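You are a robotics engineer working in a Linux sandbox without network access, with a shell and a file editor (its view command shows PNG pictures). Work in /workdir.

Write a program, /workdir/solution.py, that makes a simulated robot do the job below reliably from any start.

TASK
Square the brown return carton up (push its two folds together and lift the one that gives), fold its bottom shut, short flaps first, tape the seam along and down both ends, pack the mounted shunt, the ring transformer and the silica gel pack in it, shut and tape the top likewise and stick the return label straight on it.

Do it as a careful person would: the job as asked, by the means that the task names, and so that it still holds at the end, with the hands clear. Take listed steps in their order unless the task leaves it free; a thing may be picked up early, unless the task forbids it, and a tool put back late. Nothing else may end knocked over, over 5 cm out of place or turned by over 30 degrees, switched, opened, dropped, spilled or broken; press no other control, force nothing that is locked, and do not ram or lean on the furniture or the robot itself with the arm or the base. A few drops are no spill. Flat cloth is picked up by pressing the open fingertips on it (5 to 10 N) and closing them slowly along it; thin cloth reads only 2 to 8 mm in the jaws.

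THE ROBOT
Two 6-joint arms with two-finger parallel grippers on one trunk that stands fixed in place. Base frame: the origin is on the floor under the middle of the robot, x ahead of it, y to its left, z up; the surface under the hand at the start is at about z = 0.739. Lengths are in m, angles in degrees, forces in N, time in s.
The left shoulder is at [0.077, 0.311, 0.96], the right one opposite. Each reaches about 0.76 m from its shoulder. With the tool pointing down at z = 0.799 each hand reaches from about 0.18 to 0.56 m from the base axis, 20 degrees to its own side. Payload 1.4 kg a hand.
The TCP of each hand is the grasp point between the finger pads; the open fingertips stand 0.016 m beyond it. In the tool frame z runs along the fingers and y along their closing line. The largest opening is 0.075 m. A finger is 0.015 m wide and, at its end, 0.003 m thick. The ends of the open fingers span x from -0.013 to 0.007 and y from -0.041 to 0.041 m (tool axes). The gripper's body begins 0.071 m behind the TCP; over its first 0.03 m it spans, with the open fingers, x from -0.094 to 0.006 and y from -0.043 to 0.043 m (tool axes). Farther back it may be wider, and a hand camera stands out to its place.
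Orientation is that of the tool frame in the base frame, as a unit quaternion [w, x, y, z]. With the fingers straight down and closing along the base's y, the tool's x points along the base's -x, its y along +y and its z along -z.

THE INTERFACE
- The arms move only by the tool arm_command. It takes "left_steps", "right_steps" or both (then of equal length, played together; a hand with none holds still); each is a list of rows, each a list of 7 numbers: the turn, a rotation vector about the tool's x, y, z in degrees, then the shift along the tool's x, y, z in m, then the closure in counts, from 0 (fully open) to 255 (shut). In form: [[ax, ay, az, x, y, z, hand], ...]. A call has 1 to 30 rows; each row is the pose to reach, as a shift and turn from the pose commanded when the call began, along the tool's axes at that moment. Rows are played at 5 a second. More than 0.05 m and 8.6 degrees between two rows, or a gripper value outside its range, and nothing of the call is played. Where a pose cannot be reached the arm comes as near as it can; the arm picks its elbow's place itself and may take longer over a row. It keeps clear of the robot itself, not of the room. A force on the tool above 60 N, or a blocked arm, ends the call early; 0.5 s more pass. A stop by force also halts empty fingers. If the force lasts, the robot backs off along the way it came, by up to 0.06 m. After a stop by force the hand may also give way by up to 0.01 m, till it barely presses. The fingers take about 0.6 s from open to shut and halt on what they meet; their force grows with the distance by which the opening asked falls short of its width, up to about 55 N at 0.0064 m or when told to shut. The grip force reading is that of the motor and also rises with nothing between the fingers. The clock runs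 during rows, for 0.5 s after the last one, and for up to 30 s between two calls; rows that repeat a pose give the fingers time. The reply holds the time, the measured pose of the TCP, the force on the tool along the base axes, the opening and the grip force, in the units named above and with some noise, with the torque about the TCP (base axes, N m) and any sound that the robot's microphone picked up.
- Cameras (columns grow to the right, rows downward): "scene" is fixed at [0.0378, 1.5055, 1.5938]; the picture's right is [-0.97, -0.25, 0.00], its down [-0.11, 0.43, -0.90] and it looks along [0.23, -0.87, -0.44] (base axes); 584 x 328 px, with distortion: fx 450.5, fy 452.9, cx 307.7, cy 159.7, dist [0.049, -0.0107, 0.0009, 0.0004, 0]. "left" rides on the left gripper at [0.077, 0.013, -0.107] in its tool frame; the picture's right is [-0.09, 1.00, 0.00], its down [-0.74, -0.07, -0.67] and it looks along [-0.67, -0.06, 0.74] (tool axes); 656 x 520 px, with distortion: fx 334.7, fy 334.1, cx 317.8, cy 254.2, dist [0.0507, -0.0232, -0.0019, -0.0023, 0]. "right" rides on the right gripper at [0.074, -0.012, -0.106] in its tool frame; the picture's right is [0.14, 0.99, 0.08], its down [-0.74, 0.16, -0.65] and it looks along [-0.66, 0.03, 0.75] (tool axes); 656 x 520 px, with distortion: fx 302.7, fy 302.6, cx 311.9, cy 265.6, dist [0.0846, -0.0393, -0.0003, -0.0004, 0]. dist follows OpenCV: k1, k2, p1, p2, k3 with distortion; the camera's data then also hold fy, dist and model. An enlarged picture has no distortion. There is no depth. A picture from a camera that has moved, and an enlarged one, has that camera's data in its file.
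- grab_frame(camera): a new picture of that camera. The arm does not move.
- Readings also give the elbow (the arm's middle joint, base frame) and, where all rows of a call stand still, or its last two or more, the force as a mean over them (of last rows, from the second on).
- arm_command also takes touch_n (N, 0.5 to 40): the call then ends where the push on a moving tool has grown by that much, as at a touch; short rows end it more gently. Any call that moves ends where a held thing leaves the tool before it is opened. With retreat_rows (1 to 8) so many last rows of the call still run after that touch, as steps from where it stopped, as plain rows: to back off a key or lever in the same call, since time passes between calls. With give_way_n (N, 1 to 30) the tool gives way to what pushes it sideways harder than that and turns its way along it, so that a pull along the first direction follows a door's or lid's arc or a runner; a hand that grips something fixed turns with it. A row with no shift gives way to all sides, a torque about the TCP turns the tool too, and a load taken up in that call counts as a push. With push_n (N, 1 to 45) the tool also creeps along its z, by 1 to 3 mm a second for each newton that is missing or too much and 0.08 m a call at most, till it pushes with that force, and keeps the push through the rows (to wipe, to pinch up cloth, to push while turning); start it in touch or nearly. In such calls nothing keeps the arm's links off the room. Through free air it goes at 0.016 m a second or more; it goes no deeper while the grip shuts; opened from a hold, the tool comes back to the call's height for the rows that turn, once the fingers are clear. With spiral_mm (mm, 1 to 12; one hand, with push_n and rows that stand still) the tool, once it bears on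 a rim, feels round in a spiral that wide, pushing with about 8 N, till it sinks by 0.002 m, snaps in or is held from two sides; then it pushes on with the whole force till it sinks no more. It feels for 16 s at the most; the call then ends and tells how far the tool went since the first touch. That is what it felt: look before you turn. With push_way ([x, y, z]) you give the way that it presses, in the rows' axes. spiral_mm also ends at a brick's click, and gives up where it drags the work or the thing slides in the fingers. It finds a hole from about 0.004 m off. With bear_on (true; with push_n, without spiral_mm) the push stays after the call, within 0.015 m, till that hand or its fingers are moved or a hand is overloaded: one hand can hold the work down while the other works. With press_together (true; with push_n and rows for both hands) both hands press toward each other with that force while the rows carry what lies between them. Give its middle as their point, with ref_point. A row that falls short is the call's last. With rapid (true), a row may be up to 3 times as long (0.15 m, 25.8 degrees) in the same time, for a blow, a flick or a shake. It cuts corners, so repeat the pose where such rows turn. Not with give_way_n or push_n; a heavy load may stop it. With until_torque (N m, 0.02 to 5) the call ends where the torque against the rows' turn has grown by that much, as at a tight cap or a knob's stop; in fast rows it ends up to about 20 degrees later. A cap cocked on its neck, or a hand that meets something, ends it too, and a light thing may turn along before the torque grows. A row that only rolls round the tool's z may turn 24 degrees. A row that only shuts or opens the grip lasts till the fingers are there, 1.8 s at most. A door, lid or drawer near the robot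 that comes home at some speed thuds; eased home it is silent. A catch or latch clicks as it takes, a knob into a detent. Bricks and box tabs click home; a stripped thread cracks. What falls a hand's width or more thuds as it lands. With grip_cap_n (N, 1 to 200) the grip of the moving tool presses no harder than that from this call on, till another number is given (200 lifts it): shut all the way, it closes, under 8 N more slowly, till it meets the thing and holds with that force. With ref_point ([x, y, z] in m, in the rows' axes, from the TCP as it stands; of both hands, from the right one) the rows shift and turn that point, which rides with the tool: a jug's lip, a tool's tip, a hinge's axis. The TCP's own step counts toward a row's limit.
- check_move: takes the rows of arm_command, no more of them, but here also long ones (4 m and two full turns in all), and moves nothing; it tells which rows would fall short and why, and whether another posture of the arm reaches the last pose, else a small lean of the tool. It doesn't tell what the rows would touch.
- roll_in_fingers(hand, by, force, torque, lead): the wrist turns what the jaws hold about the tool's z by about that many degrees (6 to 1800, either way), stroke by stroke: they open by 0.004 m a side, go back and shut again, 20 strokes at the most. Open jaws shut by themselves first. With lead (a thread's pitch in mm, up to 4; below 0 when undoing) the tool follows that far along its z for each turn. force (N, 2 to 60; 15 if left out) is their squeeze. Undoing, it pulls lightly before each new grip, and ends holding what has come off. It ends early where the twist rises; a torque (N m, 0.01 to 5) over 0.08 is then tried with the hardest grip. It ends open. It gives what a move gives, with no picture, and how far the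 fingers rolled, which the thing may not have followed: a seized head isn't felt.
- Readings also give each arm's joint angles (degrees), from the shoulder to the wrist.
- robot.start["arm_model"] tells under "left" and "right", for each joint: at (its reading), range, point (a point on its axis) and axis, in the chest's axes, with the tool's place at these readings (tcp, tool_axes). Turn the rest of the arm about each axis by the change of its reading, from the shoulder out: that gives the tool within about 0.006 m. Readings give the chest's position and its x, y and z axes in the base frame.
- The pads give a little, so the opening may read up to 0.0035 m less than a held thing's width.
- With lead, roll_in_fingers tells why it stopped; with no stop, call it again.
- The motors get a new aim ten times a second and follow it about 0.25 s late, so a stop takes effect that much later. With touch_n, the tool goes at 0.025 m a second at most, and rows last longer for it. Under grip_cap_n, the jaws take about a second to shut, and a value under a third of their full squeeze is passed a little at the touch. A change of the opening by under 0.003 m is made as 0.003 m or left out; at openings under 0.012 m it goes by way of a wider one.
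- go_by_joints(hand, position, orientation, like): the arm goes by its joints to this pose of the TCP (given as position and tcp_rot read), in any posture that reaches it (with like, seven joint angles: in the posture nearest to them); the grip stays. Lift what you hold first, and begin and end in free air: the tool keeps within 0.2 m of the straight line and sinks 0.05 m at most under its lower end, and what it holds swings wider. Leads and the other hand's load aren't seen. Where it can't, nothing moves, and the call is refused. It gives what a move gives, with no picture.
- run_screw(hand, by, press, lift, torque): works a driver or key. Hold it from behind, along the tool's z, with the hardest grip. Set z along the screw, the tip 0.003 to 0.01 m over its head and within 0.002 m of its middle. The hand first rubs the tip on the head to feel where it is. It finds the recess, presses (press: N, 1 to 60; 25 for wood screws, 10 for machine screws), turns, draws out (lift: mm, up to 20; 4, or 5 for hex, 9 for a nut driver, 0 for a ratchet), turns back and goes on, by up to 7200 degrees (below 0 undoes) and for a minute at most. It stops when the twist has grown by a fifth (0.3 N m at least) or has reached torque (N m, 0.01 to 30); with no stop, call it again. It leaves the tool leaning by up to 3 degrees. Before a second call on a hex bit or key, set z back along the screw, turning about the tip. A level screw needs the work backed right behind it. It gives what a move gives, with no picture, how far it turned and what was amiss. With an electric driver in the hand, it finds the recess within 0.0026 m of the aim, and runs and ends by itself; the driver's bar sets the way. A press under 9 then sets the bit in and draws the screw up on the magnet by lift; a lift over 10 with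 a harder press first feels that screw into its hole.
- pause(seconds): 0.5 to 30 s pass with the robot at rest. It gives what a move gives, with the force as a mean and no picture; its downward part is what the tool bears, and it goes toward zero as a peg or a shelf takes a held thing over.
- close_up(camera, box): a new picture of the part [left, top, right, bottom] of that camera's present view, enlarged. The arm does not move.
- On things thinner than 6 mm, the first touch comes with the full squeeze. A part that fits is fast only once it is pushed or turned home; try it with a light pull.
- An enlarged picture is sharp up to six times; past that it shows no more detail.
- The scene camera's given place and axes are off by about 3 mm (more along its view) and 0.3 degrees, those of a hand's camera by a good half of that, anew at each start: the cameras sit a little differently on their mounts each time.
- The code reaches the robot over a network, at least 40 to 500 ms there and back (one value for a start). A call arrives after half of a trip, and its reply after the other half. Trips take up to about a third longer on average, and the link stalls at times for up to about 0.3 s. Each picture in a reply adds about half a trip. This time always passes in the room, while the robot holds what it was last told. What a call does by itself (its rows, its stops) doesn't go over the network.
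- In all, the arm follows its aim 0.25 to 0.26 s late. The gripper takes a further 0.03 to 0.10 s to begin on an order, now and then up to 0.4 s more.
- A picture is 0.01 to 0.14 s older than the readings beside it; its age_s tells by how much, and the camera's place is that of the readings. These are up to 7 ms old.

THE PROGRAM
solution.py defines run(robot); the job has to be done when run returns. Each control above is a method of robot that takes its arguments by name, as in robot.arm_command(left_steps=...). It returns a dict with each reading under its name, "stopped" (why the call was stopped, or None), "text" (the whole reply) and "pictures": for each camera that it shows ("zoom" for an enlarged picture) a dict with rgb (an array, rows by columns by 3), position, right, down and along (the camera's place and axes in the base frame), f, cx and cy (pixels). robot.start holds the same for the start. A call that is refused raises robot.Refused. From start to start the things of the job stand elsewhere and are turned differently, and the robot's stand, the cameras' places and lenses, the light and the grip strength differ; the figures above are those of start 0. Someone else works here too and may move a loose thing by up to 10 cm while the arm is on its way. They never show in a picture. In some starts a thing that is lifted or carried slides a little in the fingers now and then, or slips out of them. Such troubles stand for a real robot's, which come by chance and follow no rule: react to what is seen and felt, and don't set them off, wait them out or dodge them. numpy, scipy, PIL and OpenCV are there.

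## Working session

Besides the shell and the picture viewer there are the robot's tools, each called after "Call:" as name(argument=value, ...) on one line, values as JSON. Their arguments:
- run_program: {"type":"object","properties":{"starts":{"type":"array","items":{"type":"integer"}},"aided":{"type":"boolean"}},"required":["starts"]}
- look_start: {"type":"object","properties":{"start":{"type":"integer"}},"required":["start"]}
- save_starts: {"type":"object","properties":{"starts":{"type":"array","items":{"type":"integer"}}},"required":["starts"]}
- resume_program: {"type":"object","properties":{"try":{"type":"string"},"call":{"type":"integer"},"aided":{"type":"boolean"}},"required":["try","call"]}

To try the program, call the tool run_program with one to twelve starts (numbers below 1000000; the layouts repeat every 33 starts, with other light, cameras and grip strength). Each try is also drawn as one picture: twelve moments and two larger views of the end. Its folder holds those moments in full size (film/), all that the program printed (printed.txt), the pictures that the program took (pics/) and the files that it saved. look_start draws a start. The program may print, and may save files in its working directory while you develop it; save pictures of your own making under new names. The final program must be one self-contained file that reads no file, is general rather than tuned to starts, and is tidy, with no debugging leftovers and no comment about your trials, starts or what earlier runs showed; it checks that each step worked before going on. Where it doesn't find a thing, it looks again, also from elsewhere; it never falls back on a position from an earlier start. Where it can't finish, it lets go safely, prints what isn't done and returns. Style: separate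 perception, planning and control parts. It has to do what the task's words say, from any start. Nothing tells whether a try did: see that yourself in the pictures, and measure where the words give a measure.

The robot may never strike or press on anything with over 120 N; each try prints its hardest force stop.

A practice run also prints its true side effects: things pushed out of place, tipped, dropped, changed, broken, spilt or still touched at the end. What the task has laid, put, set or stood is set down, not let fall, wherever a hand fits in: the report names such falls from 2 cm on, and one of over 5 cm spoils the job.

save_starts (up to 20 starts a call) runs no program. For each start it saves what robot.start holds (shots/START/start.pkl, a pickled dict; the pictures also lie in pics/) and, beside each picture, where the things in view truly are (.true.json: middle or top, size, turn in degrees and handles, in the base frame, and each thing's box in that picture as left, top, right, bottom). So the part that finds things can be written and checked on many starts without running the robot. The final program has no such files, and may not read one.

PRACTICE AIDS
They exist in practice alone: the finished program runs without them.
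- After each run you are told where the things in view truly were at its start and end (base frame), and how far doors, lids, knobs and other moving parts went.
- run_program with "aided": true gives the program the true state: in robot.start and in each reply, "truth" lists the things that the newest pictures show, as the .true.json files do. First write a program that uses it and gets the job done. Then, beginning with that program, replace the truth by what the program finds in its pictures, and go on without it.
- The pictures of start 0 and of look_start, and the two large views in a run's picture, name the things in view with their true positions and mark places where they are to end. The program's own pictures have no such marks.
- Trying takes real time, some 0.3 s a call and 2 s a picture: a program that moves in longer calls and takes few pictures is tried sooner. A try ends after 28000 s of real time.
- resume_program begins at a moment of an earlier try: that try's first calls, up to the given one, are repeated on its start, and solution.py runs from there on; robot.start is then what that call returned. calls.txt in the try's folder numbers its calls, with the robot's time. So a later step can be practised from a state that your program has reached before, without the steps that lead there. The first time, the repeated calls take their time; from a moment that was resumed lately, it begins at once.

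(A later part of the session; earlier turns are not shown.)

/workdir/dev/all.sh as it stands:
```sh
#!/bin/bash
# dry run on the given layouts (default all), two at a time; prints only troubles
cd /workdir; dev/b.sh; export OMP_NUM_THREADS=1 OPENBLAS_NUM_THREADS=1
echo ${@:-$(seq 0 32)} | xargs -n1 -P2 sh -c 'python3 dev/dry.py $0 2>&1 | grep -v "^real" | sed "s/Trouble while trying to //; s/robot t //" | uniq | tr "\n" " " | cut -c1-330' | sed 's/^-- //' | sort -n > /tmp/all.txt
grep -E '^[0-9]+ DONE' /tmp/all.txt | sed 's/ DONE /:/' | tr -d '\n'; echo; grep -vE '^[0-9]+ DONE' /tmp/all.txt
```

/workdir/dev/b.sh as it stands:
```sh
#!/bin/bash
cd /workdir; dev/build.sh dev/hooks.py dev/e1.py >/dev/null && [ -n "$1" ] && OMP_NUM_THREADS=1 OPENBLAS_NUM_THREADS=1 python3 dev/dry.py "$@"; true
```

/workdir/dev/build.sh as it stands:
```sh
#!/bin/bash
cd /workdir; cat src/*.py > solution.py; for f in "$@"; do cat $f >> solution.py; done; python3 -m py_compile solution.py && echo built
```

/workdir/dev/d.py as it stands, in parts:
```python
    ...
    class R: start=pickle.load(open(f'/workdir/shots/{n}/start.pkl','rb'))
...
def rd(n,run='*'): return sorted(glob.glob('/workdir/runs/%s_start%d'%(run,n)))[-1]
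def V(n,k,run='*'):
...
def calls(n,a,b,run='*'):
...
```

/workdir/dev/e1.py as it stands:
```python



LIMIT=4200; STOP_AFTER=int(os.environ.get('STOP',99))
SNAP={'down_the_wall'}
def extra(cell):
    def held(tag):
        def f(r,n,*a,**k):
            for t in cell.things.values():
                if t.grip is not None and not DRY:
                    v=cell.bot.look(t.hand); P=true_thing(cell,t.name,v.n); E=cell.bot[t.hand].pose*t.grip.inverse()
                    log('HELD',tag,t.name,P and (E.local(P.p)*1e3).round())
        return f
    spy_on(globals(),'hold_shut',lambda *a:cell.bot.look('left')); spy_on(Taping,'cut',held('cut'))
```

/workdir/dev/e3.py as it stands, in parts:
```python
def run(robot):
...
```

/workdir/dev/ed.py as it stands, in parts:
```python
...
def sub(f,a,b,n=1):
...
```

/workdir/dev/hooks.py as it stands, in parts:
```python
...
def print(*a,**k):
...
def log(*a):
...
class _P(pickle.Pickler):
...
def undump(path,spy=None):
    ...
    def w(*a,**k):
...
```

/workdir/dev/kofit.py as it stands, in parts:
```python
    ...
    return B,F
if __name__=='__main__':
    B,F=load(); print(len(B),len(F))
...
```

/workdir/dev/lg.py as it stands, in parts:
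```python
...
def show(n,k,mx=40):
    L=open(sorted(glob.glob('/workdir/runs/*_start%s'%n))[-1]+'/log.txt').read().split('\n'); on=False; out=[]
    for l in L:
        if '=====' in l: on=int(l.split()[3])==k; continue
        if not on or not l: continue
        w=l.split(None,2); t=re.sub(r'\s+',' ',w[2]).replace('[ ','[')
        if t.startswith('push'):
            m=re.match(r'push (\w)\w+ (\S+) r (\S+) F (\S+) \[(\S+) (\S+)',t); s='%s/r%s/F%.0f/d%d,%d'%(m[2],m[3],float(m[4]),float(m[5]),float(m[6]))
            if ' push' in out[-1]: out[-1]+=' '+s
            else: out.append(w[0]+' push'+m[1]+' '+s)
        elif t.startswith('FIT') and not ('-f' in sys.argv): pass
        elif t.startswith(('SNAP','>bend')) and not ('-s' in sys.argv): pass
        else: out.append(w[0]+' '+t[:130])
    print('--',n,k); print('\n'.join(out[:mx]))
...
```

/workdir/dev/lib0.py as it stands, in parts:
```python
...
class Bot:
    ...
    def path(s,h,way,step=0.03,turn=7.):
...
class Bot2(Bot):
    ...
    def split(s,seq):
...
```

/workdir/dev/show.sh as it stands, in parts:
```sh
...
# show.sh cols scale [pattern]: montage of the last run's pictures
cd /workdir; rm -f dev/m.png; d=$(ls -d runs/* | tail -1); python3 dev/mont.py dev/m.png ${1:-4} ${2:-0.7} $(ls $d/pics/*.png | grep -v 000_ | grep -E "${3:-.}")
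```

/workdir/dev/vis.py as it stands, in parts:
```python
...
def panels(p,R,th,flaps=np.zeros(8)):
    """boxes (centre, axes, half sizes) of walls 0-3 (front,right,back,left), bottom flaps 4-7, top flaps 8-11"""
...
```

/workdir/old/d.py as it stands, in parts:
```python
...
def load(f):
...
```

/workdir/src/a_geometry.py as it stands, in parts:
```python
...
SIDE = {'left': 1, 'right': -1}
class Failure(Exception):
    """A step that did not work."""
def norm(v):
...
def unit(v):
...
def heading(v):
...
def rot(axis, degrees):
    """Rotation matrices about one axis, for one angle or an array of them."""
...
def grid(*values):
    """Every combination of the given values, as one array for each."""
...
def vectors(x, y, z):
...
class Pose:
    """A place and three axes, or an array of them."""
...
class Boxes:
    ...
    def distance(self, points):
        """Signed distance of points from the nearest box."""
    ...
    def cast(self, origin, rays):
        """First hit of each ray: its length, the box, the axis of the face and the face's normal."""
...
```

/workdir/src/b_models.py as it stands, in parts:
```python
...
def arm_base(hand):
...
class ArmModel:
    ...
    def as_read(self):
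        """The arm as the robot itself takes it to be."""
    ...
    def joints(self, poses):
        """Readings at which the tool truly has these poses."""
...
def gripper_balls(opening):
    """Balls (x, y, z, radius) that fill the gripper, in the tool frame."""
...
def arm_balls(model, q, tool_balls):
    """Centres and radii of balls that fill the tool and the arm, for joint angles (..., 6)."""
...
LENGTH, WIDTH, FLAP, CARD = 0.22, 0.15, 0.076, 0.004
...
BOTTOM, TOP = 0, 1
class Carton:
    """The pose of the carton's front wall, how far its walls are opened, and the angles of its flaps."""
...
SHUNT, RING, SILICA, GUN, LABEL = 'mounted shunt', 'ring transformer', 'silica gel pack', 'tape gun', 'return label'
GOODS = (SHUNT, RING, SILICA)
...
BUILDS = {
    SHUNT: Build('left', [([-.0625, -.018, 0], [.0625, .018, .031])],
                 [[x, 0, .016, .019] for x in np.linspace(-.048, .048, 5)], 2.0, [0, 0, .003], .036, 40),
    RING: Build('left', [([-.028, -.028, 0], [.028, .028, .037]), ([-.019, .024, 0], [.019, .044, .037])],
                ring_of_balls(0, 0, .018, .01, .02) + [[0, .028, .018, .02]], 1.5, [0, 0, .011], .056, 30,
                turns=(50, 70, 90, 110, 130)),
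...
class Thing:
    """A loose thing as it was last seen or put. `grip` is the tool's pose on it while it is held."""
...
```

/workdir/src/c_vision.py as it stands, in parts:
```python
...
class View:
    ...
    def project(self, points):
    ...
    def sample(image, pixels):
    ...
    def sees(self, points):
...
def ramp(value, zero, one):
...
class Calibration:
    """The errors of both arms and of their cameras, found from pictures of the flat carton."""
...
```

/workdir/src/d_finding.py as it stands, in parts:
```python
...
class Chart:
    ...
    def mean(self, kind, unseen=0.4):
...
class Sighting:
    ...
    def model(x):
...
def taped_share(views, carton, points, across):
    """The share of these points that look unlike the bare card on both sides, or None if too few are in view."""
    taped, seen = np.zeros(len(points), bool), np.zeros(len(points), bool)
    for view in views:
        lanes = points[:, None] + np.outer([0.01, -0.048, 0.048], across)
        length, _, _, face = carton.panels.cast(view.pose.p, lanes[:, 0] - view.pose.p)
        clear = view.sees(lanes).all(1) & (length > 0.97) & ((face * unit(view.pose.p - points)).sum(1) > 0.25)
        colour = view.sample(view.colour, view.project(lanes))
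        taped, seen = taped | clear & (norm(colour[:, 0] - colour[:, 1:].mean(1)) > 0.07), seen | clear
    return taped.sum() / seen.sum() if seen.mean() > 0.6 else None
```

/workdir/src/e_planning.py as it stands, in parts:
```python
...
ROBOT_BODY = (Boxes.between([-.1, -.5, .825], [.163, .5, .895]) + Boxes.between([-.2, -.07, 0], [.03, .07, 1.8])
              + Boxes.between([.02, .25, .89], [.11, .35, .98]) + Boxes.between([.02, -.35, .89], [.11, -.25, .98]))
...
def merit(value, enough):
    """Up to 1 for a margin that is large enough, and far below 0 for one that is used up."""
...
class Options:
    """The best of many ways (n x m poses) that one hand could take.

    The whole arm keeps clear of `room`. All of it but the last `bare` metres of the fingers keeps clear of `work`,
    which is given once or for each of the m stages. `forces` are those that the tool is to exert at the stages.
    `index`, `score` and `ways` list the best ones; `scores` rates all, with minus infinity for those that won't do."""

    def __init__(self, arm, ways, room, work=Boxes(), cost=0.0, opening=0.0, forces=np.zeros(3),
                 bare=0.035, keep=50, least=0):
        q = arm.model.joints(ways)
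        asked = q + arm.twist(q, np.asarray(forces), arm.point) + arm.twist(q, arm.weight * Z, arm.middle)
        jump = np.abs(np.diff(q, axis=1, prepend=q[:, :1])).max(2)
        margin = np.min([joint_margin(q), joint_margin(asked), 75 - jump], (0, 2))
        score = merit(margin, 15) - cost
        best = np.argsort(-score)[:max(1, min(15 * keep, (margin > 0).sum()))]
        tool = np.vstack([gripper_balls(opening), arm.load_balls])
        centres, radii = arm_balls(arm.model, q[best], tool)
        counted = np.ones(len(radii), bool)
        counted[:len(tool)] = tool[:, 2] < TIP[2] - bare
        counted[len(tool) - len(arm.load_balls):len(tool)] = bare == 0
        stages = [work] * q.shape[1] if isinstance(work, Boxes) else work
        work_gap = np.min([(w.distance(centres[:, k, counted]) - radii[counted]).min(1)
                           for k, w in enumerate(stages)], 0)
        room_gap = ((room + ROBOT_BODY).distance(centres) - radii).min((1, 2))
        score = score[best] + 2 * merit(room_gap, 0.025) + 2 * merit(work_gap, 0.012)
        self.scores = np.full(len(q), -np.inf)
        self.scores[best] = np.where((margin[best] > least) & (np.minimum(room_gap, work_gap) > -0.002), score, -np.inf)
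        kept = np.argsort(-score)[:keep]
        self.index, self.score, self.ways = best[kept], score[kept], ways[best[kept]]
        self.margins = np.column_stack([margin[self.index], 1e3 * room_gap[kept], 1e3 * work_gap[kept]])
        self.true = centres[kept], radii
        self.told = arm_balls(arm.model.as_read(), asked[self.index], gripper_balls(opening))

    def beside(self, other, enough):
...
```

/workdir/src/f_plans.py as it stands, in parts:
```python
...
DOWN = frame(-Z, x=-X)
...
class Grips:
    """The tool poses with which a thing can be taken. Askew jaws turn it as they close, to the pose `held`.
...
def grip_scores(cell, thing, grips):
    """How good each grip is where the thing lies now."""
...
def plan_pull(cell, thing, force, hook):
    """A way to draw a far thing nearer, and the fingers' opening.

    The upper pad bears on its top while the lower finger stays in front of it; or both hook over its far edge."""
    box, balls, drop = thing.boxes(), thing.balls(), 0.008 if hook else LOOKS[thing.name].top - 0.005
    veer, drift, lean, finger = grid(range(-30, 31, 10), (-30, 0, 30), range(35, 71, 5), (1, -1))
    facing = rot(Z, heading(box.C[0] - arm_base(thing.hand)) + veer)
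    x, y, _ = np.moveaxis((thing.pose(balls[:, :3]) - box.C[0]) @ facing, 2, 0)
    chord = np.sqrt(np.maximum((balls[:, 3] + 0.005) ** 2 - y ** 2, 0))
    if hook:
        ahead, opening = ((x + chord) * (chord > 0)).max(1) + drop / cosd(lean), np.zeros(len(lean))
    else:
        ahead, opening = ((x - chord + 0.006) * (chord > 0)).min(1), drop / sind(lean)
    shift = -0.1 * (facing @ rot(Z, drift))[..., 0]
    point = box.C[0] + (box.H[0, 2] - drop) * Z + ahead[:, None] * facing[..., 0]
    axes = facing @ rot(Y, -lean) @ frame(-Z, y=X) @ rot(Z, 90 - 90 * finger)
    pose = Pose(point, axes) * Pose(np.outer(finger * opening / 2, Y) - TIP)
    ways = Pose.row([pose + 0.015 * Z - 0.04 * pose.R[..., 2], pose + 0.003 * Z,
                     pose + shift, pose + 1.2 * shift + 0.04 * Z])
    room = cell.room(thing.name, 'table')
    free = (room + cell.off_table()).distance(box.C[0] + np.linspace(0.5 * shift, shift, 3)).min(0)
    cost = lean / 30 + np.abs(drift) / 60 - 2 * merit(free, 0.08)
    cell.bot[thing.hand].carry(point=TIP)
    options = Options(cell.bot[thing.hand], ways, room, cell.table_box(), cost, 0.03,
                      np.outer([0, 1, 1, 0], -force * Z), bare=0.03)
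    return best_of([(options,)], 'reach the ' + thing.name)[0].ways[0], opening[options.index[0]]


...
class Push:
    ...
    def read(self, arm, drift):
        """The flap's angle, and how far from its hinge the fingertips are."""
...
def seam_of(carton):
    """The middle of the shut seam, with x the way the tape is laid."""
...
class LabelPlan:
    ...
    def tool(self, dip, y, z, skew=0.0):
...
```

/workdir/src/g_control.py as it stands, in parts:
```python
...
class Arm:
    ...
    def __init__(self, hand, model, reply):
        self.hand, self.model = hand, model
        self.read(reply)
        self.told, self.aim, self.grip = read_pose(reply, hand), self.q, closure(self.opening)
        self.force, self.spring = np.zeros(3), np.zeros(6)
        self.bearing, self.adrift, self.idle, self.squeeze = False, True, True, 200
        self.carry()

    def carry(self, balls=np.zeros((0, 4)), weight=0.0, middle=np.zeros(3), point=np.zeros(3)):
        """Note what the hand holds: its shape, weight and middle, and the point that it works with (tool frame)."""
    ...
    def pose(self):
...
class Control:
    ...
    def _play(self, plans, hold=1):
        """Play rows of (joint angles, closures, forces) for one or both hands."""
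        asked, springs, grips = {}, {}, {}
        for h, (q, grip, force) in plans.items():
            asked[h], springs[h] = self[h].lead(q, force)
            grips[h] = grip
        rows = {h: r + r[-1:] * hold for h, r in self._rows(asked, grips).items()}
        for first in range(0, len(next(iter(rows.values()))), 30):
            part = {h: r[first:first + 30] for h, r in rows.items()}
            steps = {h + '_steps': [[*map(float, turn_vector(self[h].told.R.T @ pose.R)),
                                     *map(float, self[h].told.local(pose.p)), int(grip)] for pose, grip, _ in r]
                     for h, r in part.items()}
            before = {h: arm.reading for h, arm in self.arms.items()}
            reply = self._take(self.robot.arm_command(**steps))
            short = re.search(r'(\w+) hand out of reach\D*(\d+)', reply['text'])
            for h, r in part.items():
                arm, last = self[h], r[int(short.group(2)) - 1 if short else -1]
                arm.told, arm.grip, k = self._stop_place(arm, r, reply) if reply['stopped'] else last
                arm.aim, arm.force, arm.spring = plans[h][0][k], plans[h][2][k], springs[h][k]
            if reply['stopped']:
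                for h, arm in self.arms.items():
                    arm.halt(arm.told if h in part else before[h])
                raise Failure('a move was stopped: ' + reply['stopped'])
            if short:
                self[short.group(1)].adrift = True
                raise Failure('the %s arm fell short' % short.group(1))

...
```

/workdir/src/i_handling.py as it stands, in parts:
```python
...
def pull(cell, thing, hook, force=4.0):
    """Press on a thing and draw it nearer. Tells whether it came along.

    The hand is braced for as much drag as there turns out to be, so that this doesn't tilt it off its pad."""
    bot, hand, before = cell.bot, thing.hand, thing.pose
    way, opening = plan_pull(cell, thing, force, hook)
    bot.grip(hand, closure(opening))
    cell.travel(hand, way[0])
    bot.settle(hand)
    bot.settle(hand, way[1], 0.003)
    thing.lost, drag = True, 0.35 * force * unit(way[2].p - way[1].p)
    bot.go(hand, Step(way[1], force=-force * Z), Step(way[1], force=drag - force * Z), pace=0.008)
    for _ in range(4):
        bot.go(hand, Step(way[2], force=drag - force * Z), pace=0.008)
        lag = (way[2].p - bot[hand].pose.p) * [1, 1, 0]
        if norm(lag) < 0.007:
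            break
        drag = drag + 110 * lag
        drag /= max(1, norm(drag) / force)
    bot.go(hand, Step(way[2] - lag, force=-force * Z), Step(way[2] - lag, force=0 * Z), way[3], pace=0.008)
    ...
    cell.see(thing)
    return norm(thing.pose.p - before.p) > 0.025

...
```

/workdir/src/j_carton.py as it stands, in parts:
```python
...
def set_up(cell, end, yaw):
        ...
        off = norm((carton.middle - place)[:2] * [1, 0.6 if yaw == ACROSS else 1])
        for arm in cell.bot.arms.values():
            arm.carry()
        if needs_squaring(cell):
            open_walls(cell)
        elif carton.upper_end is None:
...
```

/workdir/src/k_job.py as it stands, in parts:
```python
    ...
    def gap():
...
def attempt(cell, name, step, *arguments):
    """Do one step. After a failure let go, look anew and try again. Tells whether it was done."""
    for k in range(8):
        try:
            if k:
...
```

```bash
cd /workdir && cat > dev/tko.py <<'E'
exec(open('/workdir/dev/d.py').read())
out=pickle.load(open('/workdir/runs/081_start20/ko.pkl','rb'))
cal=Calibration(pickle.load(open('/workdir/shots/20/start.pkl','rb')))
bad=np.array(['body' in o[5] for o in out]); ok=np.array(['every row' in o[5] for o in out]); gap=np.array([o[4][0] for o in out])*1e3
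print('bad gaps',np.sort(gap[bad]).round()); print('ok gaps',np.sort(gap[ok]).round()[:40])
for sel in (bad,ok&(gap<8)):
    r=[]
    for o in [o for o,s in zip(out,sel) if s]:
        c,rad=arm_balls(cal.arms[o[0]],o[3][:1],gripper_balls(.075)); d=ROBOT_BODY.distance(c[0])-rad; r.append((int(d.argmin()),round(d.min()*1e3)))
    print(sorted(r))
for d in sorted(glob.glob('/workdir/runs/078_start*'))[:12]:
    m=undump(d+'/1.ckpt')[0].bot['left'].model; P=Pose([.24,.31,.76],DOWN); q=m.joints([P])[0]; T=m.as_read().tool(q); print(((T(-.08*Z)-P(-.08*Z))*1e3).round(),end=' ')
E
python3 dev/tko.py; python3 dev/mont.py dev/m.png 3 0.6 runs/080_start218/pics/{472,487,513,527,540,553}_left.png; ls runs/080_start218/pics | grep png | tail -34 | head -8 | tr '\n' ' '; sed -n '425,440p' runs/080_start218/calls.txt | tr '\n' ';'
```

```text
bad gaps [-5. -5. -4. -4. -3. -3. -3. -3. -3. -3. -2. -2. -2. -1. -0.  0.  1.  1.  1.  1.  2.  2.  3.  6.  7. 12. 14.]
ok gaps [-5. -4. -4. -4. -4. -4. -4. -4. -4. -4. -4. -3. -3. -3. -3. -2. -2. -2. -2. -1. -1. -0.  0.  0.  1.  1.  1.  2.  2.  2.  2.  2.  2.  2.  2.  3.  3.  3.  3.  3.]
[(10, -3), (10, -2), (10, 1), (10, 14), (13, -5), (13, -4), (13, -2), (13, 1), (13, 1), (21, 1), (24, -3), (24, -3), (24, -3), (24, -2), (24, 0), (24, 2), (24, 2), (24, 3), (27, -3), (27, 6), (27, 7), (37, -3), (37, 12), (46, -5), (46, -4), (46, -1), (46, 0)]
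[(10, -5), (10, -1), (10, 1), (10, 2), (10, 2), (10, 4), (10, 4), (10, 6), (10, 7), (10, 7), (10, 7), (10, 8), (11, 3), (12, 3), (12, 6), (13, 3), (13, 5), (13, 7), (13, 7), (24, -2), (24, -2), (24, -1), (24, 4), (24, 5), (24, 5), (24, 5), (24, 5), (24, 6), (24, 7), (24, 8), (25, 2), (26, -4), (26, -3), (26, 7), (27, 0), (27, 4), (27, 7), (28, 8), (41, -2), (46, -4), (46, -4), (46, -4), (46, -4), (46, -4), (46, -4), (46, -4), (46, -4), (46, -4), (46, -3), (46, -3), (46, -3), (46, -2), (46, 0), (46, 0), (46, 1), (46, 1), (46, 2), (46, 2), (46, 2), (46, 2), (46, 2), (46, 3), (46, 3), (46, 3), (46, 3), (46, 3), (46, 3), (46, 3), (46, 3), (46, 4), (46, 4), (46, 5), (46, 5), (46, 6), (46, 8)]
[ 3. -7.  1.] [-1.  0. -1.] [ 1. -4. -0.] [ 5.  1. -1.] [10.  1.  0.] [12. -4.  1.] [ 3. -7.  0.] [-1.  3.  0.] [-4.  2.  3.] [-2. -2.  3.] [ 4. -2. -1.] [-9.  1.  3.] 446_right.png 449_left.png 452_right.png 464_left.png 466_right.png 472_left.png 482_left.png 484_right.png 425 975.4 s arm_command;426 976.4 s arm_command;427 978.2 s arm_command;428 979.8 s arm_command;429 983.8 s arm_command;430 983.9 s grab_frame;431 989.0 s arm_command;432 989.0 s grab_frame;433 993.6 s arm_command;434 997.2 s arm_command;435 997.3 s grab_frame;436 999.8 s arm_command;437 1000.8 s arm_command;438 1001.7 s arm_command;439 1002.7 s arm_command;440 1005.9 s arm_command;
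```

View /workdir/dev/m.png

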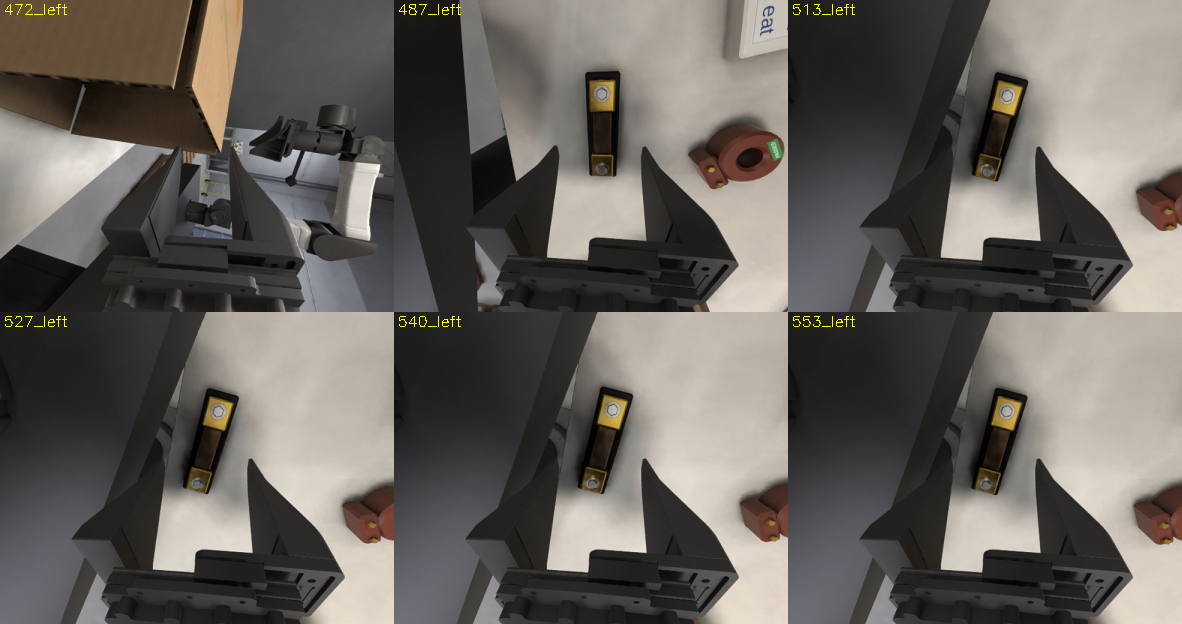

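```bash
cd /workdir && cat > dev/fp.py <<'E'
# fp.py start [cols scale call...]: for final-build runs. Without calls: list let_go pauses and the picture calls before; else montage
import sys,glob,os,json,numpy as np,cv2
def pics(n):
    d=sorted(glob.glob('/workdir/runs/*_start%s'%n))[-1]; C=[l.split() for l in open(d+'/calls.txt') if l[0].isdigit()]
    P=[p for p in sorted(glob.glob(d+'/pics/*.png'),key=lambda p:int(os.path.basename(p).split('_')[0])) if int(os.path.basename(p).split('_')[0])>0]
    G=[int(c[0]) for c in C if c[3]=='grab_frame']; return C,dict(zip(G[::-1],P[::-1]))
def upright(f):
    im=cv2.imread(f); j=json.load(open(f[:-4]+'.json')); return im[::-1,::-1].copy() if j['down'][2]>0 else im
def mont(ims,cols,s):
    ims=[cv2.resize(i,(int(656*s),int(520*s)),interpolation=cv2.INTER_AREA) for i in ims]; ims+=[ims[0]*0]*(-len(ims)%cols)
    cv2.imwrite('/workdir/dev/m.png',np.vstack([np.hstack(ims[k:k+cols]) for k in range(0,len(ims),cols)]))
if __name__=='__main__':
    n=sys.argv[1]; C,P=pics(n)
    if len(sys.argv)==2:
        for a,b in zip(C,C[1:]):
            if b[3]=='pause' and float(b[1])-float(a[1])<3.9: k=int(b[0]); print(n,'let_go',k,b[1],[g for g in sorted(P) if k-25<g<k+25])
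    else:
        ims=[]
        for a in sys.argv[4:]:
            if ':' in a: n,a=a.split(':'); C,P=pics(n)
            ims.append(cv2.putText(upright(P[int(a)]),'%s:%s'%(n,a),(5,30),0,1,(0,255,255),2))
        mont(ims,int(sys.argv[2]),float(sys.argv[3]))
E
for n in 210 211 215; do python3 dev/fp.py $n; done; cat runs/080_start210/pics/$(ls runs/080_start210/pics | grep json | tail -1) | tr -d ' \n' | cut -c1-400
```

```text
210 let_go 371 832.5 [363, 365, 368, 370, 373, 375, 377, 379, 382, 384, 387]
210 let_go 912 2046.0 [888, 890, 900, 902, 906, 918, 921, 923, 926]
211 let_go 70 167.9 [46, 49, 51, 54, 56, 58, 60, 62, 65, 76, 79, 81, 84, 94]
211 let_go 405 927.3 [398, 400, 402, 404, 407, 409, 411, 413, 415, 417, 420, 424]
215 let_go 387 877.3 [379, 381, 383, 386, 389, 391, 393, 395, 397, 400, 404]
{"position":[0.3575,-0.2522,0.94],"right":[-0.9943,-0.0992,0.0385],"down":[-0.052,0.7693,0.6368],"along":[-0.0928,0.6312,-0.7701],"f":268.4,"cx":338.8,"cy":259.0,"fy":267.2,"dist":[0.0661,-0.0084,-0.0011,0.0005,0],"model":"radial","age_s":0.039}
```

```bash
cd /workdir && python3 dev/fp.py 210 4 0.5 363 365 368 370 211:398 400 402 404 215:379 381 383 386; for n in 210:371 211:405 215:387; do awk -v k=${n#*:} '$1>k && $1<k+75 && $4=="grab_frame" {printf "%s ", $1}' runs/080_start${n%:*}/calls.txt; echo; done
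```

```text
373 375 377 379 382 384 387 396 
407 409 411 413 415 417 420 424 435 437 439 441 446 456 459 463 472 474 478 
389 391 393 395 397 400 404 415 417 422 432 434 439 448 450 453 455 457 
```

View /workdir/dev/m.png

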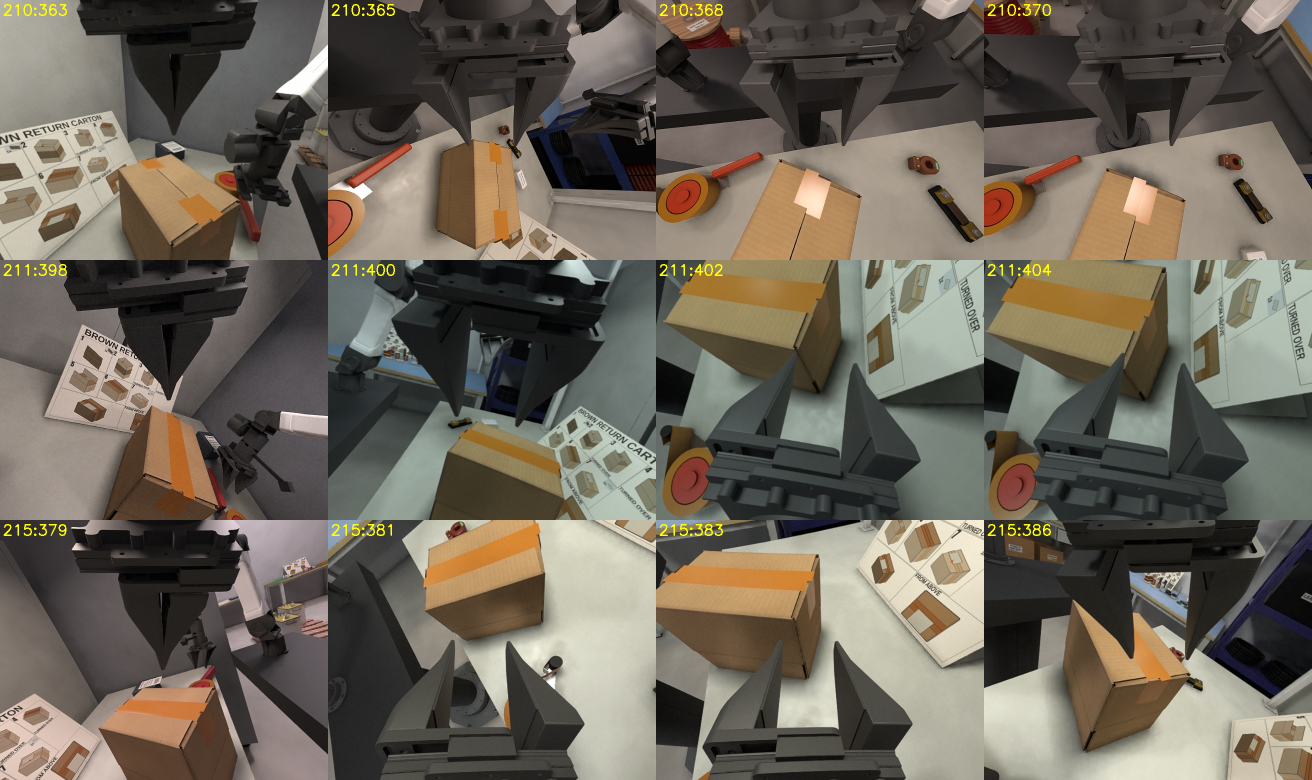

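```bash
cd /workdir && python3 - <<'E'
import sys; sys.path.insert(0,'dev')
from fp import *
ims=[]
for n,k,x,y in ((211,402,330,130),(211,404,330,130),(215,383,310,190),(215,386,290,330)):
    im=upright(pics(n)[1][k])[max(0,y-130):y+130,x-164:x+164]; ims.append(np.clip((im/255.)**.6*300-40,0,255).astype(np.uint8))
mont(ims,4,.5)
E
cat dev/trip.py; python3 dev/trip.py 078 | head -30
```

```text
import sys,glob,pickle,re
for d in sorted(glob.glob('/workdir/runs/'+sys.argv[1]+'_start*')):
    try: L=pickle.load(open(d+'/log.pkl','rb'))
    except Exception: continue
    out=[];cur='';last=None
    for k,f,st,kw,o in L:
        ph=[s for s in st if s in('up_the_wall','along_the_seam','down_the_wall','cut')]
        if 'roll' not in st: continue
        ph=ph[0] if ph else last
        if ph=='up_the_wall' and last not in(None,'up_the_wall'): out.append(cur); cur=''
        if ph!=last: cur+='|'
        last=ph; h=str(o.get('heard',''))
        c='p' if 'press' in st else '_' if 'round_edge' in st else '.'
        if 'rip' in h: c={'p':'P','_':'=','.':'R'}[c]
        if 'snap' in h: c='S'
        cur+=c
    print(d.split('/')[-1].replace('start',''),'   '.join(out+[cur]))
078_136 |.RpRR.___PR|R.R.|_____PR.|S..   |.RpR.___PR|RR.R|_____PR|S..
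078_165 |.RpRR.___PR|R.R|_____PR|S..   |.RpRR___PR|R.R.|_____PR.|S..   |.RpR.R___PR|RRR|____PR|S..
078_166 |.RpRR___PR|RRR|_____PR|S..   |...RpR___PR|RRR.|____PR.|S..
078_167 |.RpRR__=pppR|R..R.|_____PR.|S..   |.SpR.=__PR|R.R|_____PR|S..
078_168 |...RpRR___PR|R.R.|_____PR..|S..   |.SpR.__=pppR|R.RR|____PRS.|S..
078_170 |...RpR___PR|R.R.|_____PR.|S..   |...RpR___PR|R.R|____PR|S..
078_173 |.RpR.___PR|RRR.|_____PR.|S..   |.RpR..___PR|RRR.|_____PR.|S..
078_174 |...RpRR___PR|R.R.|____PR.|S..   |...RpR___PR|RRRR|____PR|S..
078_176 |.RpRR___PR|R..R|_____PR.|S..   |..RpRR___PR|RR.R|____PR|S..
078_186 |..pppR.R_____PR|RR.R|____PR.|S..   |.RpRR___PR|R..R|____PR.|S..
078_191 |...RpRR___PR|R.R.|____PR.|S..   |...RpR___PR|R.R|____PR|S..
078_193 |.RpRR___PR|R.R|_____PR|S..   |.RpRR.___PR|R.R.|____PR|S..
```

View /workdir/dev/m.png

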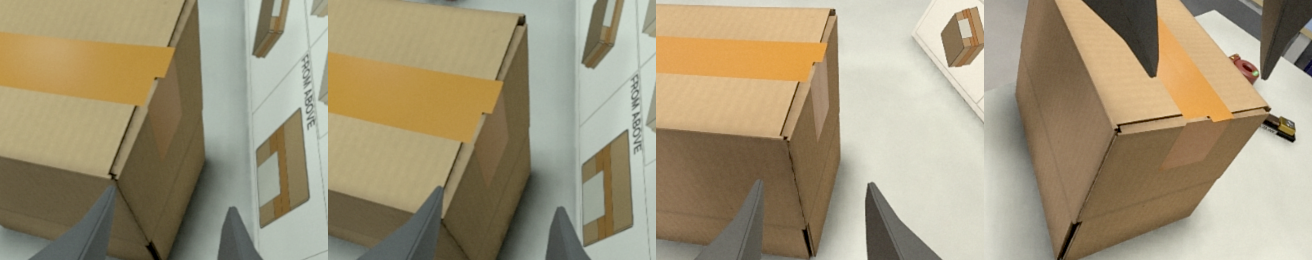

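```bash
cd /workdir && cat dev/ttape.py; grep -n "TAPED\|taped" dev/hooks.py | cut -c1-260; grep -h "TAPE" runs/078_start16[56]/log.txt | head -12; sed -n '1,45p' src/c_vision.py
```

```text
exec(open('/workdir/dev/d.py').read())
rows=[]
for a in sys.argv[1:]:
    n,k=map(int,a.split(':')); ims=[]
    c=V(n,k)[1]; S=seam_of(c); ks=[j for j in range(k-6,k+1) if os.path.exists(rd(n)+'/view_%04d.pkl'%j)]
    best=np.zeros((90,230,3),np.uint8); q=np.zeros((90,230))
    u,y=np.meshgrid(np.linspace(-.23,.23,230),np.linspace(.09,-.09,90)); E=LENGTH/2+CARD
    P=S(vectors(np.clip(u,-E,E),y,-np.maximum(abs(u)-E,0)))
    for j in ks:
        v=V(n,j)[0]; N=np.where((abs(u)>E)[...,None],np.sign(u)[...,None]*S.R[:,0],Z); w=(N*unit(v.pose.p-P)).sum(2)*v.sees(P)
        im=v.sample(v.rgb,v.project(P)); m=w>q; best[m]=im[m]; q=np.maximum(q,w)
    rows.append(tag(cv2.resize(best,None,fx=2,fy=2),a))
mont(rows,3)
123:    spy_on(G,'taped_share',lambda r,n,*a:log('TAPED',r))
490 t1241 TAPED 1.0
490 t1241 TAPED None
492 t1247 TAPED 1.0
492 t1247 TAPED None
494 t1252 TAPED 1.0
892 t2204 TAPED 1.0
892 t2204 TAPED 1.0
892 t2204 TAPED None
894 t2210 TAPED 1.0
378 t841 TAPED 1.0
378 t841 TAPED 1.0
378 t841 TAPED None
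# ======================================================================== perception: pictures and edge fitting


class View:
    """A picture with its camera. `free` marks the pixels that the robot does not hide."""

    def __init__(self, camera, picture, pose, joints=None):
        self.camera, self.rgb, self.pose, self.joints = camera, picture['rgb'], pose, joints
        self.f = np.array([picture['f'], picture.get('fy', picture['f'])])
        self.c = np.array([picture['cx'], picture['cy']])
        self.dist = np.array(picture.get('dist', np.zeros(5)), float)
        self.free = np.ones(self.rgb.shape[:2], np.uint8)
        log = np.log(cv2.GaussianBlur(self.rgb.astype(np.float32), (0, 0), 0.8) + 6)
        self.colour = np.dstack([log[..., :2].mean(2), log[..., 0] - log[..., 1], log[..., 1] - log[..., 2]])
        self.grey = self.tint = self.card = None

    def _pixels(self, d):
        z = np.maximum(d[..., 2], 1e-3)
        x, y = np.clip(d[..., 0] / z, -3, 3), np.clip(d[..., 1] / z, -3, 3)
        k1, k2, p1, p2, k3 = self.dist
        r2 = np.minimum(x * x + y * y, 2.2)
        k = 1 + r2 * (k1 + r2 * (k2 + r2 * k3))
        return self.c + self.f * np.stack([x * k + 2 * p1 * x * y + p2 * (r2 + 2 * x * x),
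                                           y * k + p1 * (r2 + 2 * y * y) + 2 * p2 * x * y], -1)

    def project(self, points):
        return self._pixels(self.pose.local(points))

    def depth(self, points):
        return self.pose.local(points)[..., 2]

    def rays(self, pixels):
        pixels = np.asarray(pixels, float)
        d = np.concatenate([(pixels - self.c) / self.f, np.ones(pixels.shape[:-1] + (1,))], -1)
        for _ in range(4):
            d[..., :2] += (pixels - self._pixels(d)) / self.f
        return d @ self.pose.R.T

    def on_plane(self, pixels, height):
        d = self.rays(pixels)
        return self.pose.p + d * ((height - self.pose.p[2]) / np.minimum(d[..., 2], -1e-3))[..., None]

    def hide(self, points, grow=4):
        """Mark the convex hull of these points as hidden."""
        points = points[self.depth(points) > 0.01]
```

```bash
cd /workdir && cat > dev/tcon.py <<'E'
exec(open('/workdir/dev/d.py').read())
T=[];B=[]
for d in sorted(glob.glob('/workdir/runs/07[68]_start*')):
    n=int(d.split('start')[1])
    if rd(n)!=d: continue
    ks=sorted({int(l.split()[0]) for l in open(d+'/log.txt') if 'TAPED' in l})
    for k in [k for k in ks if not any(0<j-k<8 for j in ks)]:
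        c=V(n,k)[1]; S=seam_of(c); views=[V(n,j)[0] for j in range(k-9,k+1) if os.path.exists(d+'/view_%04d.pkl'%j)]
        for s in (1,-1):
            for out,z in ((T,np.linspace(-.05,-.014,12)),(B,np.linspace(-.1,-.066,12))):
                if out is B and c.upper_end==TOP: continue
                P=S(vectors(s*(LENGTH/2+CARD),0,z))
                for v in views:
                    lanes=P[:,None]+np.outer([.01,-.048,.048],S.R[:,1]); length,_,_,face=c.panels.cast(v.pose.p,lanes[:,0]-v.pose.p)
                    clear=v.sees(lanes).all(1)&(length>.97)&((face*unit(v.pose.p-P)).sum(1)>.25)
                    if clear.mean()>.6:
                        col=v.sample(v.colour,v.project(lanes))[clear]; D=col[:,0]-col[:,1:].mean(1); out.append((np.percentile(norm(D),30),*np.median(D,0)))
T=np.array(T);B=np.array(B); print(len(T),T[np.argsort(T[:,0])[:8]]); print(len(B),np.sort(B[:,0])[::-1][:12])
E
python3 dev/tcon.py
```

```text
84 [[ 0.023 -0.023 -0.006  0.008]
 [ 0.029 -0.027 -0.002  0.01 ]
 [ 0.099  0.08   0.061 -0.004]
 [ 0.108  0.071  0.078  0.015]
 [ 0.128  0.078  0.091  0.044]
 [ 0.13   0.096  0.075  0.038]
 [ 0.132  0.105  0.08   0.017]
 [ 0.132  0.075  0.106  0.03 ]]
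41 [0.535 0.353 0.038 0.035 0.032 0.03  0.027 0.026 0.025 0.025 0.024 0.024]
```

```bash
cd /workdir && diff -r bak/src079 src | head -20; grep -n "def plan_pull" -A28 src/f_plans.py | head -5; grep -n "Arm\b\|\.idle\|__dict__" dev/hooks.py | cut -c1-220 | head; cat dev/drymore.py | cut -c1-220
```

```text
diff -r bak/src079/f_plans.py src/f_plans.py
580c580
<         depth, height = 0.011 * sind(first) ** 2, np.minimum(0.014 * sind(first), 0.01)
---
>         depth, height = 0.007 * sind(first) ** 2, np.minimum(0.014 * sind(first), 0.008)
146:def plan_pull(cell, thing, force, hook):
147-    """A way to draw a far thing nearer, and the fingers' opening.
148-
149-    The upper pad bears on its top while the lower finger stays in front of it; or both hook over its far edge."""
150-    box, balls, drop = thing.boxes(), thing.balls(), 0.008 if hook else LOOKS[thing.name].top - 0.005
100:_read=Arm.read
104:Arm.read=_read2; Arm.exerted=exerted
if os.environ.get('DBG'):
    fw=Space.find_way
    def find_way(s,a,b,*k):
        try: return fw(s,a,b,*k)
        except Failure:
            c,r=arm_balls(s.model,np.array([a,b]),s.tool_balls)
            print('NOWAY',a.round(),b.round(),s.clearance(np.array([a,b])),(s.obstacles.distance(c)-r).min(1),(s.obstacles.distance(c)-r).argmin(1),s.model.tool(b).p,s.model.tool(b).R[:,2]); raise
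    Space.find_way=find_way
    sm=Arm.sample
    def sample(a,steps,counts):
        try: return sm(a,steps,counts)
        except Failure:
            print('REACH',[(f.name,f.lineno) for f in __import__('traceback').extract_stack()[-5:-1]],a.aim.round(),a.model.joints([s.pose for s in steps]).round()); raise
    Arm.sample=sample
```

```bash
cd /workdir && python3 - <<'E'
exec(open('dev/ed.py').read())
sub('d',".mean(1)) > 0.07), seen",".mean(1)) > 0.055), seen")
sub('e',"        score = merit(margin, 15) - cost\n",
"        repeats = sum(ramp(np.abs(q - posture).max(2).min(1), 20, 8) for posture in arm.shortfalls)\n        score = merit(margin, 15) - cost - 2 * repeats\n")
sub('e',"        room_gap = ((room + ROBOT_BODY).distance(centres) - radii).min((1, 2))\n",
"""        told, told_radii = arm_balls(arm.model.as_read(), asked[best], gripper_balls(opening))
        room_gap = np.minimum(((room + ROBOT_BODY).distance(centres) - radii).min((1, 2)),
                              (ROBOT_BODY.distance(told) - told_radii).min((1, 2)) - 0.005)
""")
sub('e',"""        self.true = centres[kept], radii
        self.told = arm_balls(arm.model.as_read(), asked[self.index], gripper_balls(opening))
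""","""        self.true, self.told = (centres[kept], radii), (told[kept], told_radii)
""")
sub('e',"    `index`, `score` and `ways`","    Postures near those at which the arm has fallen short count against a way.\n    `index`, `score` and `ways`")
sub('g',"        self.force, self.spring = np.zeros(3), np.zeros(6)\n        self.bearing","        self.force, self.spring, self.shortfalls = np.zeros(3), np.zeros(6), []\n        self.bearing")
sub('g',"""                self[short.group(1)].adrift = True
                raise Failure('the %s arm fell short' % short.group(1))""","""                arm = self[short.group(1)]
                arm.adrift, arm.shortfalls = True, arm.shortfalls + [arm.aim]
                raise Failure('the %s arm fell short' % arm.hand)""")
sub('k',"""    for k in range(8):
        try:""","""    for arm in cell.bot.arms.values():
        arm.shortfalls = []
    for k in range(8):
        try:""")
sub('f',"A way to draw a far thing nearer, and the fingers' opening.","A way to draw a far thing nearer, or one that lies against the robot away, and the fingers' opening.")
sub('f',"""    veer, drift, lean, finger = grid(range(-30, 31, 10), (-30, 0, 30), range(35, 71, 5), (1, -1))
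    facing = rot(Z, heading(box.C[0] - arm_base(thing.hand)) + veer)
""","""    too_near = box.C[0, 0] < 0.33
    leans = range(5 if too_near and hook else 35, 71, 5)
    veer, drift, lean, finger = grid(range(-30, 31, 10), (-30, 0, 30), leans, (1, -1))
    facing = rot(Z, (180 if too_near else heading(box.C[0] - arm_base(thing.hand))) + veer)
""")
E
echo "Arm.shortfalls=[]" >> dev/d.py
cat > dev/tnear.py <<'E'
exec(open('/workdir/dev/d.py').read())
rng=np.random.default_rng(0); O=Options; made=[]
class Options(O):
    def __init__(s,*a,**k): O.__init__(s,*a,**k); made[:]=[s]
cell=undump(glob.glob('/workdir/runs/071_start152')[0]+'/1.ckpt')[0]; cell.carton=Carton(Pose([.45,0,.8]),88); old=cell.things
for name in GOODS+(GUN,):
  for x in (.17,.19,.21,.23):
    r=[]
    for yaw in (0,45,90,135,270):
        t=Thing(name,Pose([x+.03*(name==GUN),SIDE[BUILDS[name].hand]*rng.uniform(.22,.5),old[name].pose.p[2]],rot(Z,yaw))); cell.things={name:t}
        cell.bot[t.hand].carry(); s=grip_scores(cell,t,Grips(t))
        if np.isfinite(s.max()): r.append('G'); continue
        m=''
        for hook in (False,True):
            try: w,_=plan_pull(cell,t,4.,hook); m+='%s%d(%d,%d,%d)'%('PH'[hook],np.degrees(np.arccos(-w[1].R[2,2])),*np.minimum(made[0].margins[0],99))
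            except Failure: m+='-'
        r.append(m)
    print(name[:6],x,*r)
E
python3 dev/tnear.py
```

```text
mounte 0.17 P35(16,26,29)H59(5,-12,13) P35(10,27,29)H49(5,-9,19) P35(15,12,29)H54(5,-6,16) P35(13,22,29)H54(5,-6,16) P40(15,17,26)H59(3,-5,13)
mounte 0.19 P35(15,44,29)H59(4,-3,13) P35(15,30,29)H49(7,5,19) P35(16,30,29)H49(8,5,19) P35(9,43,29)H45(2,3,23) P35(18,30,29)H49(10,5,19)
mounte 0.21 G G G G G
mounte 0.23 G G G G G
ring t 0.17 P35(13,17,33)H54(6,-13,22) P35(14,17,33)H54(4,-14,22) P35(14,18,33)H59(5,-18,19) P35(10,19,33)H59(3,-14,19) P35(15,24,33)H49(4,-16,25)
ring t 0.19 P35(8,34,33)H49(4,-2,25) G G G G
ring t 0.21 G G G G G
ring t 0.23 G G G G G
silica 0.17 P35(12,28,22)H59(6,-18,10) P35(11,29,22)H54(3,-12,13) P40(13,23,19)H59(3,-9,10) P35(11,29,22)H54(2,-10,13) P40(7,24,19)H54(1,-10,13)
silica 0.19 G G P35(13,35,22)H54(5,0,13) P35(15,33,22)H54(3,3,13) P35(18,35,22)H54(7,0,13)
silica 0.21 G G P35(15,43,22)H45(14,14,20) P35(11,33,22)H40(14,12,23) P35(8,36,22)H35(15,6,26)
silica 0.23 G G G G G
tape g 0.17 P35(0,32,48)H45(8,-47,43) P35(9,25,48)H59(3,-28,33) G G P35(13,23,48)H45(2,-9,43)
tape g 0.19 P35(5,24,48)H15(12,-47,59) P35(8,24,48)H49(3,-18,39) G G G
tape g 0.21 P35(3,26,48)H64(4,-38,26) G G G G
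tape g 0.23 P35(5,31,48)H64(0,-22,24) G G G G
```

```bash
cd /workdir && python3 - <<'E'
exec(open('dev/ed.py').read())
sub('f',"""    too_near = box.C[0, 0] < 0.33
    leans = range(5 if too_near and hook else 35, 71, 5)
    veer, drift, lean, finger = grid(range(-30, 31, 10), (-30, 0, 30), leans, (1, -1))
""","""    too_near = box.C[0, 0] < 0.33
    veer, drift, lean, finger = grid(range(-30, 31, 10), (-30, 0, 30), range(35, 71, 5), (1, -1))
""")
sub('i',"Press on a thing and draw it nearer.","Press on a thing and draw it within reach.")
E
timeout 570 dev/all.sh 2>&1 | tail -5
```

```text
(no output)
```

```bash
cd /workdir && pgrep -f dry.py; for n in $(seq 0 32); do f=/tmp/dry/$n/log.txt; echo -n "$n:$(( ($(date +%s)-$(stat -c %Y $f))/60 ))m/$(grep -c TROUBLE $f)/$(grep -c ===== $f) "; done
```

```text
0:9m/0/14 1:9m/0/14 2:8m/0/14 3:8m/0/14 4:7m/0/14 5:7m/0/14 6:7m/0/14 7:7m/0/14 8:6m/0/14 9:6m/0/14 10:6m/0/14 11:6m/0/14 12:5m/0/14 13:5m/0/14 14:5m/0/14 15:5m/0/14 16:4m/0/14 17:4m/0/14 18:4m/0/14 19:4m/0/14 20:3m/0/14 21:3m/0/14 22:2m/0/14 23:2m/0/14 24:2m/0/14 25:2m/0/14 26:1m/0/14 27:1m/0/14 28:0m/0/14 29:0m/0/14 30:0m/0/14 31:0m/0/14 32:0m/0/6 
```

```bash
cd /workdir && dev/b.sh 32 && cp -r src bak/src082
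```

```text
-- 32 DONE
real 38 cpu 38
robot t 1542
```

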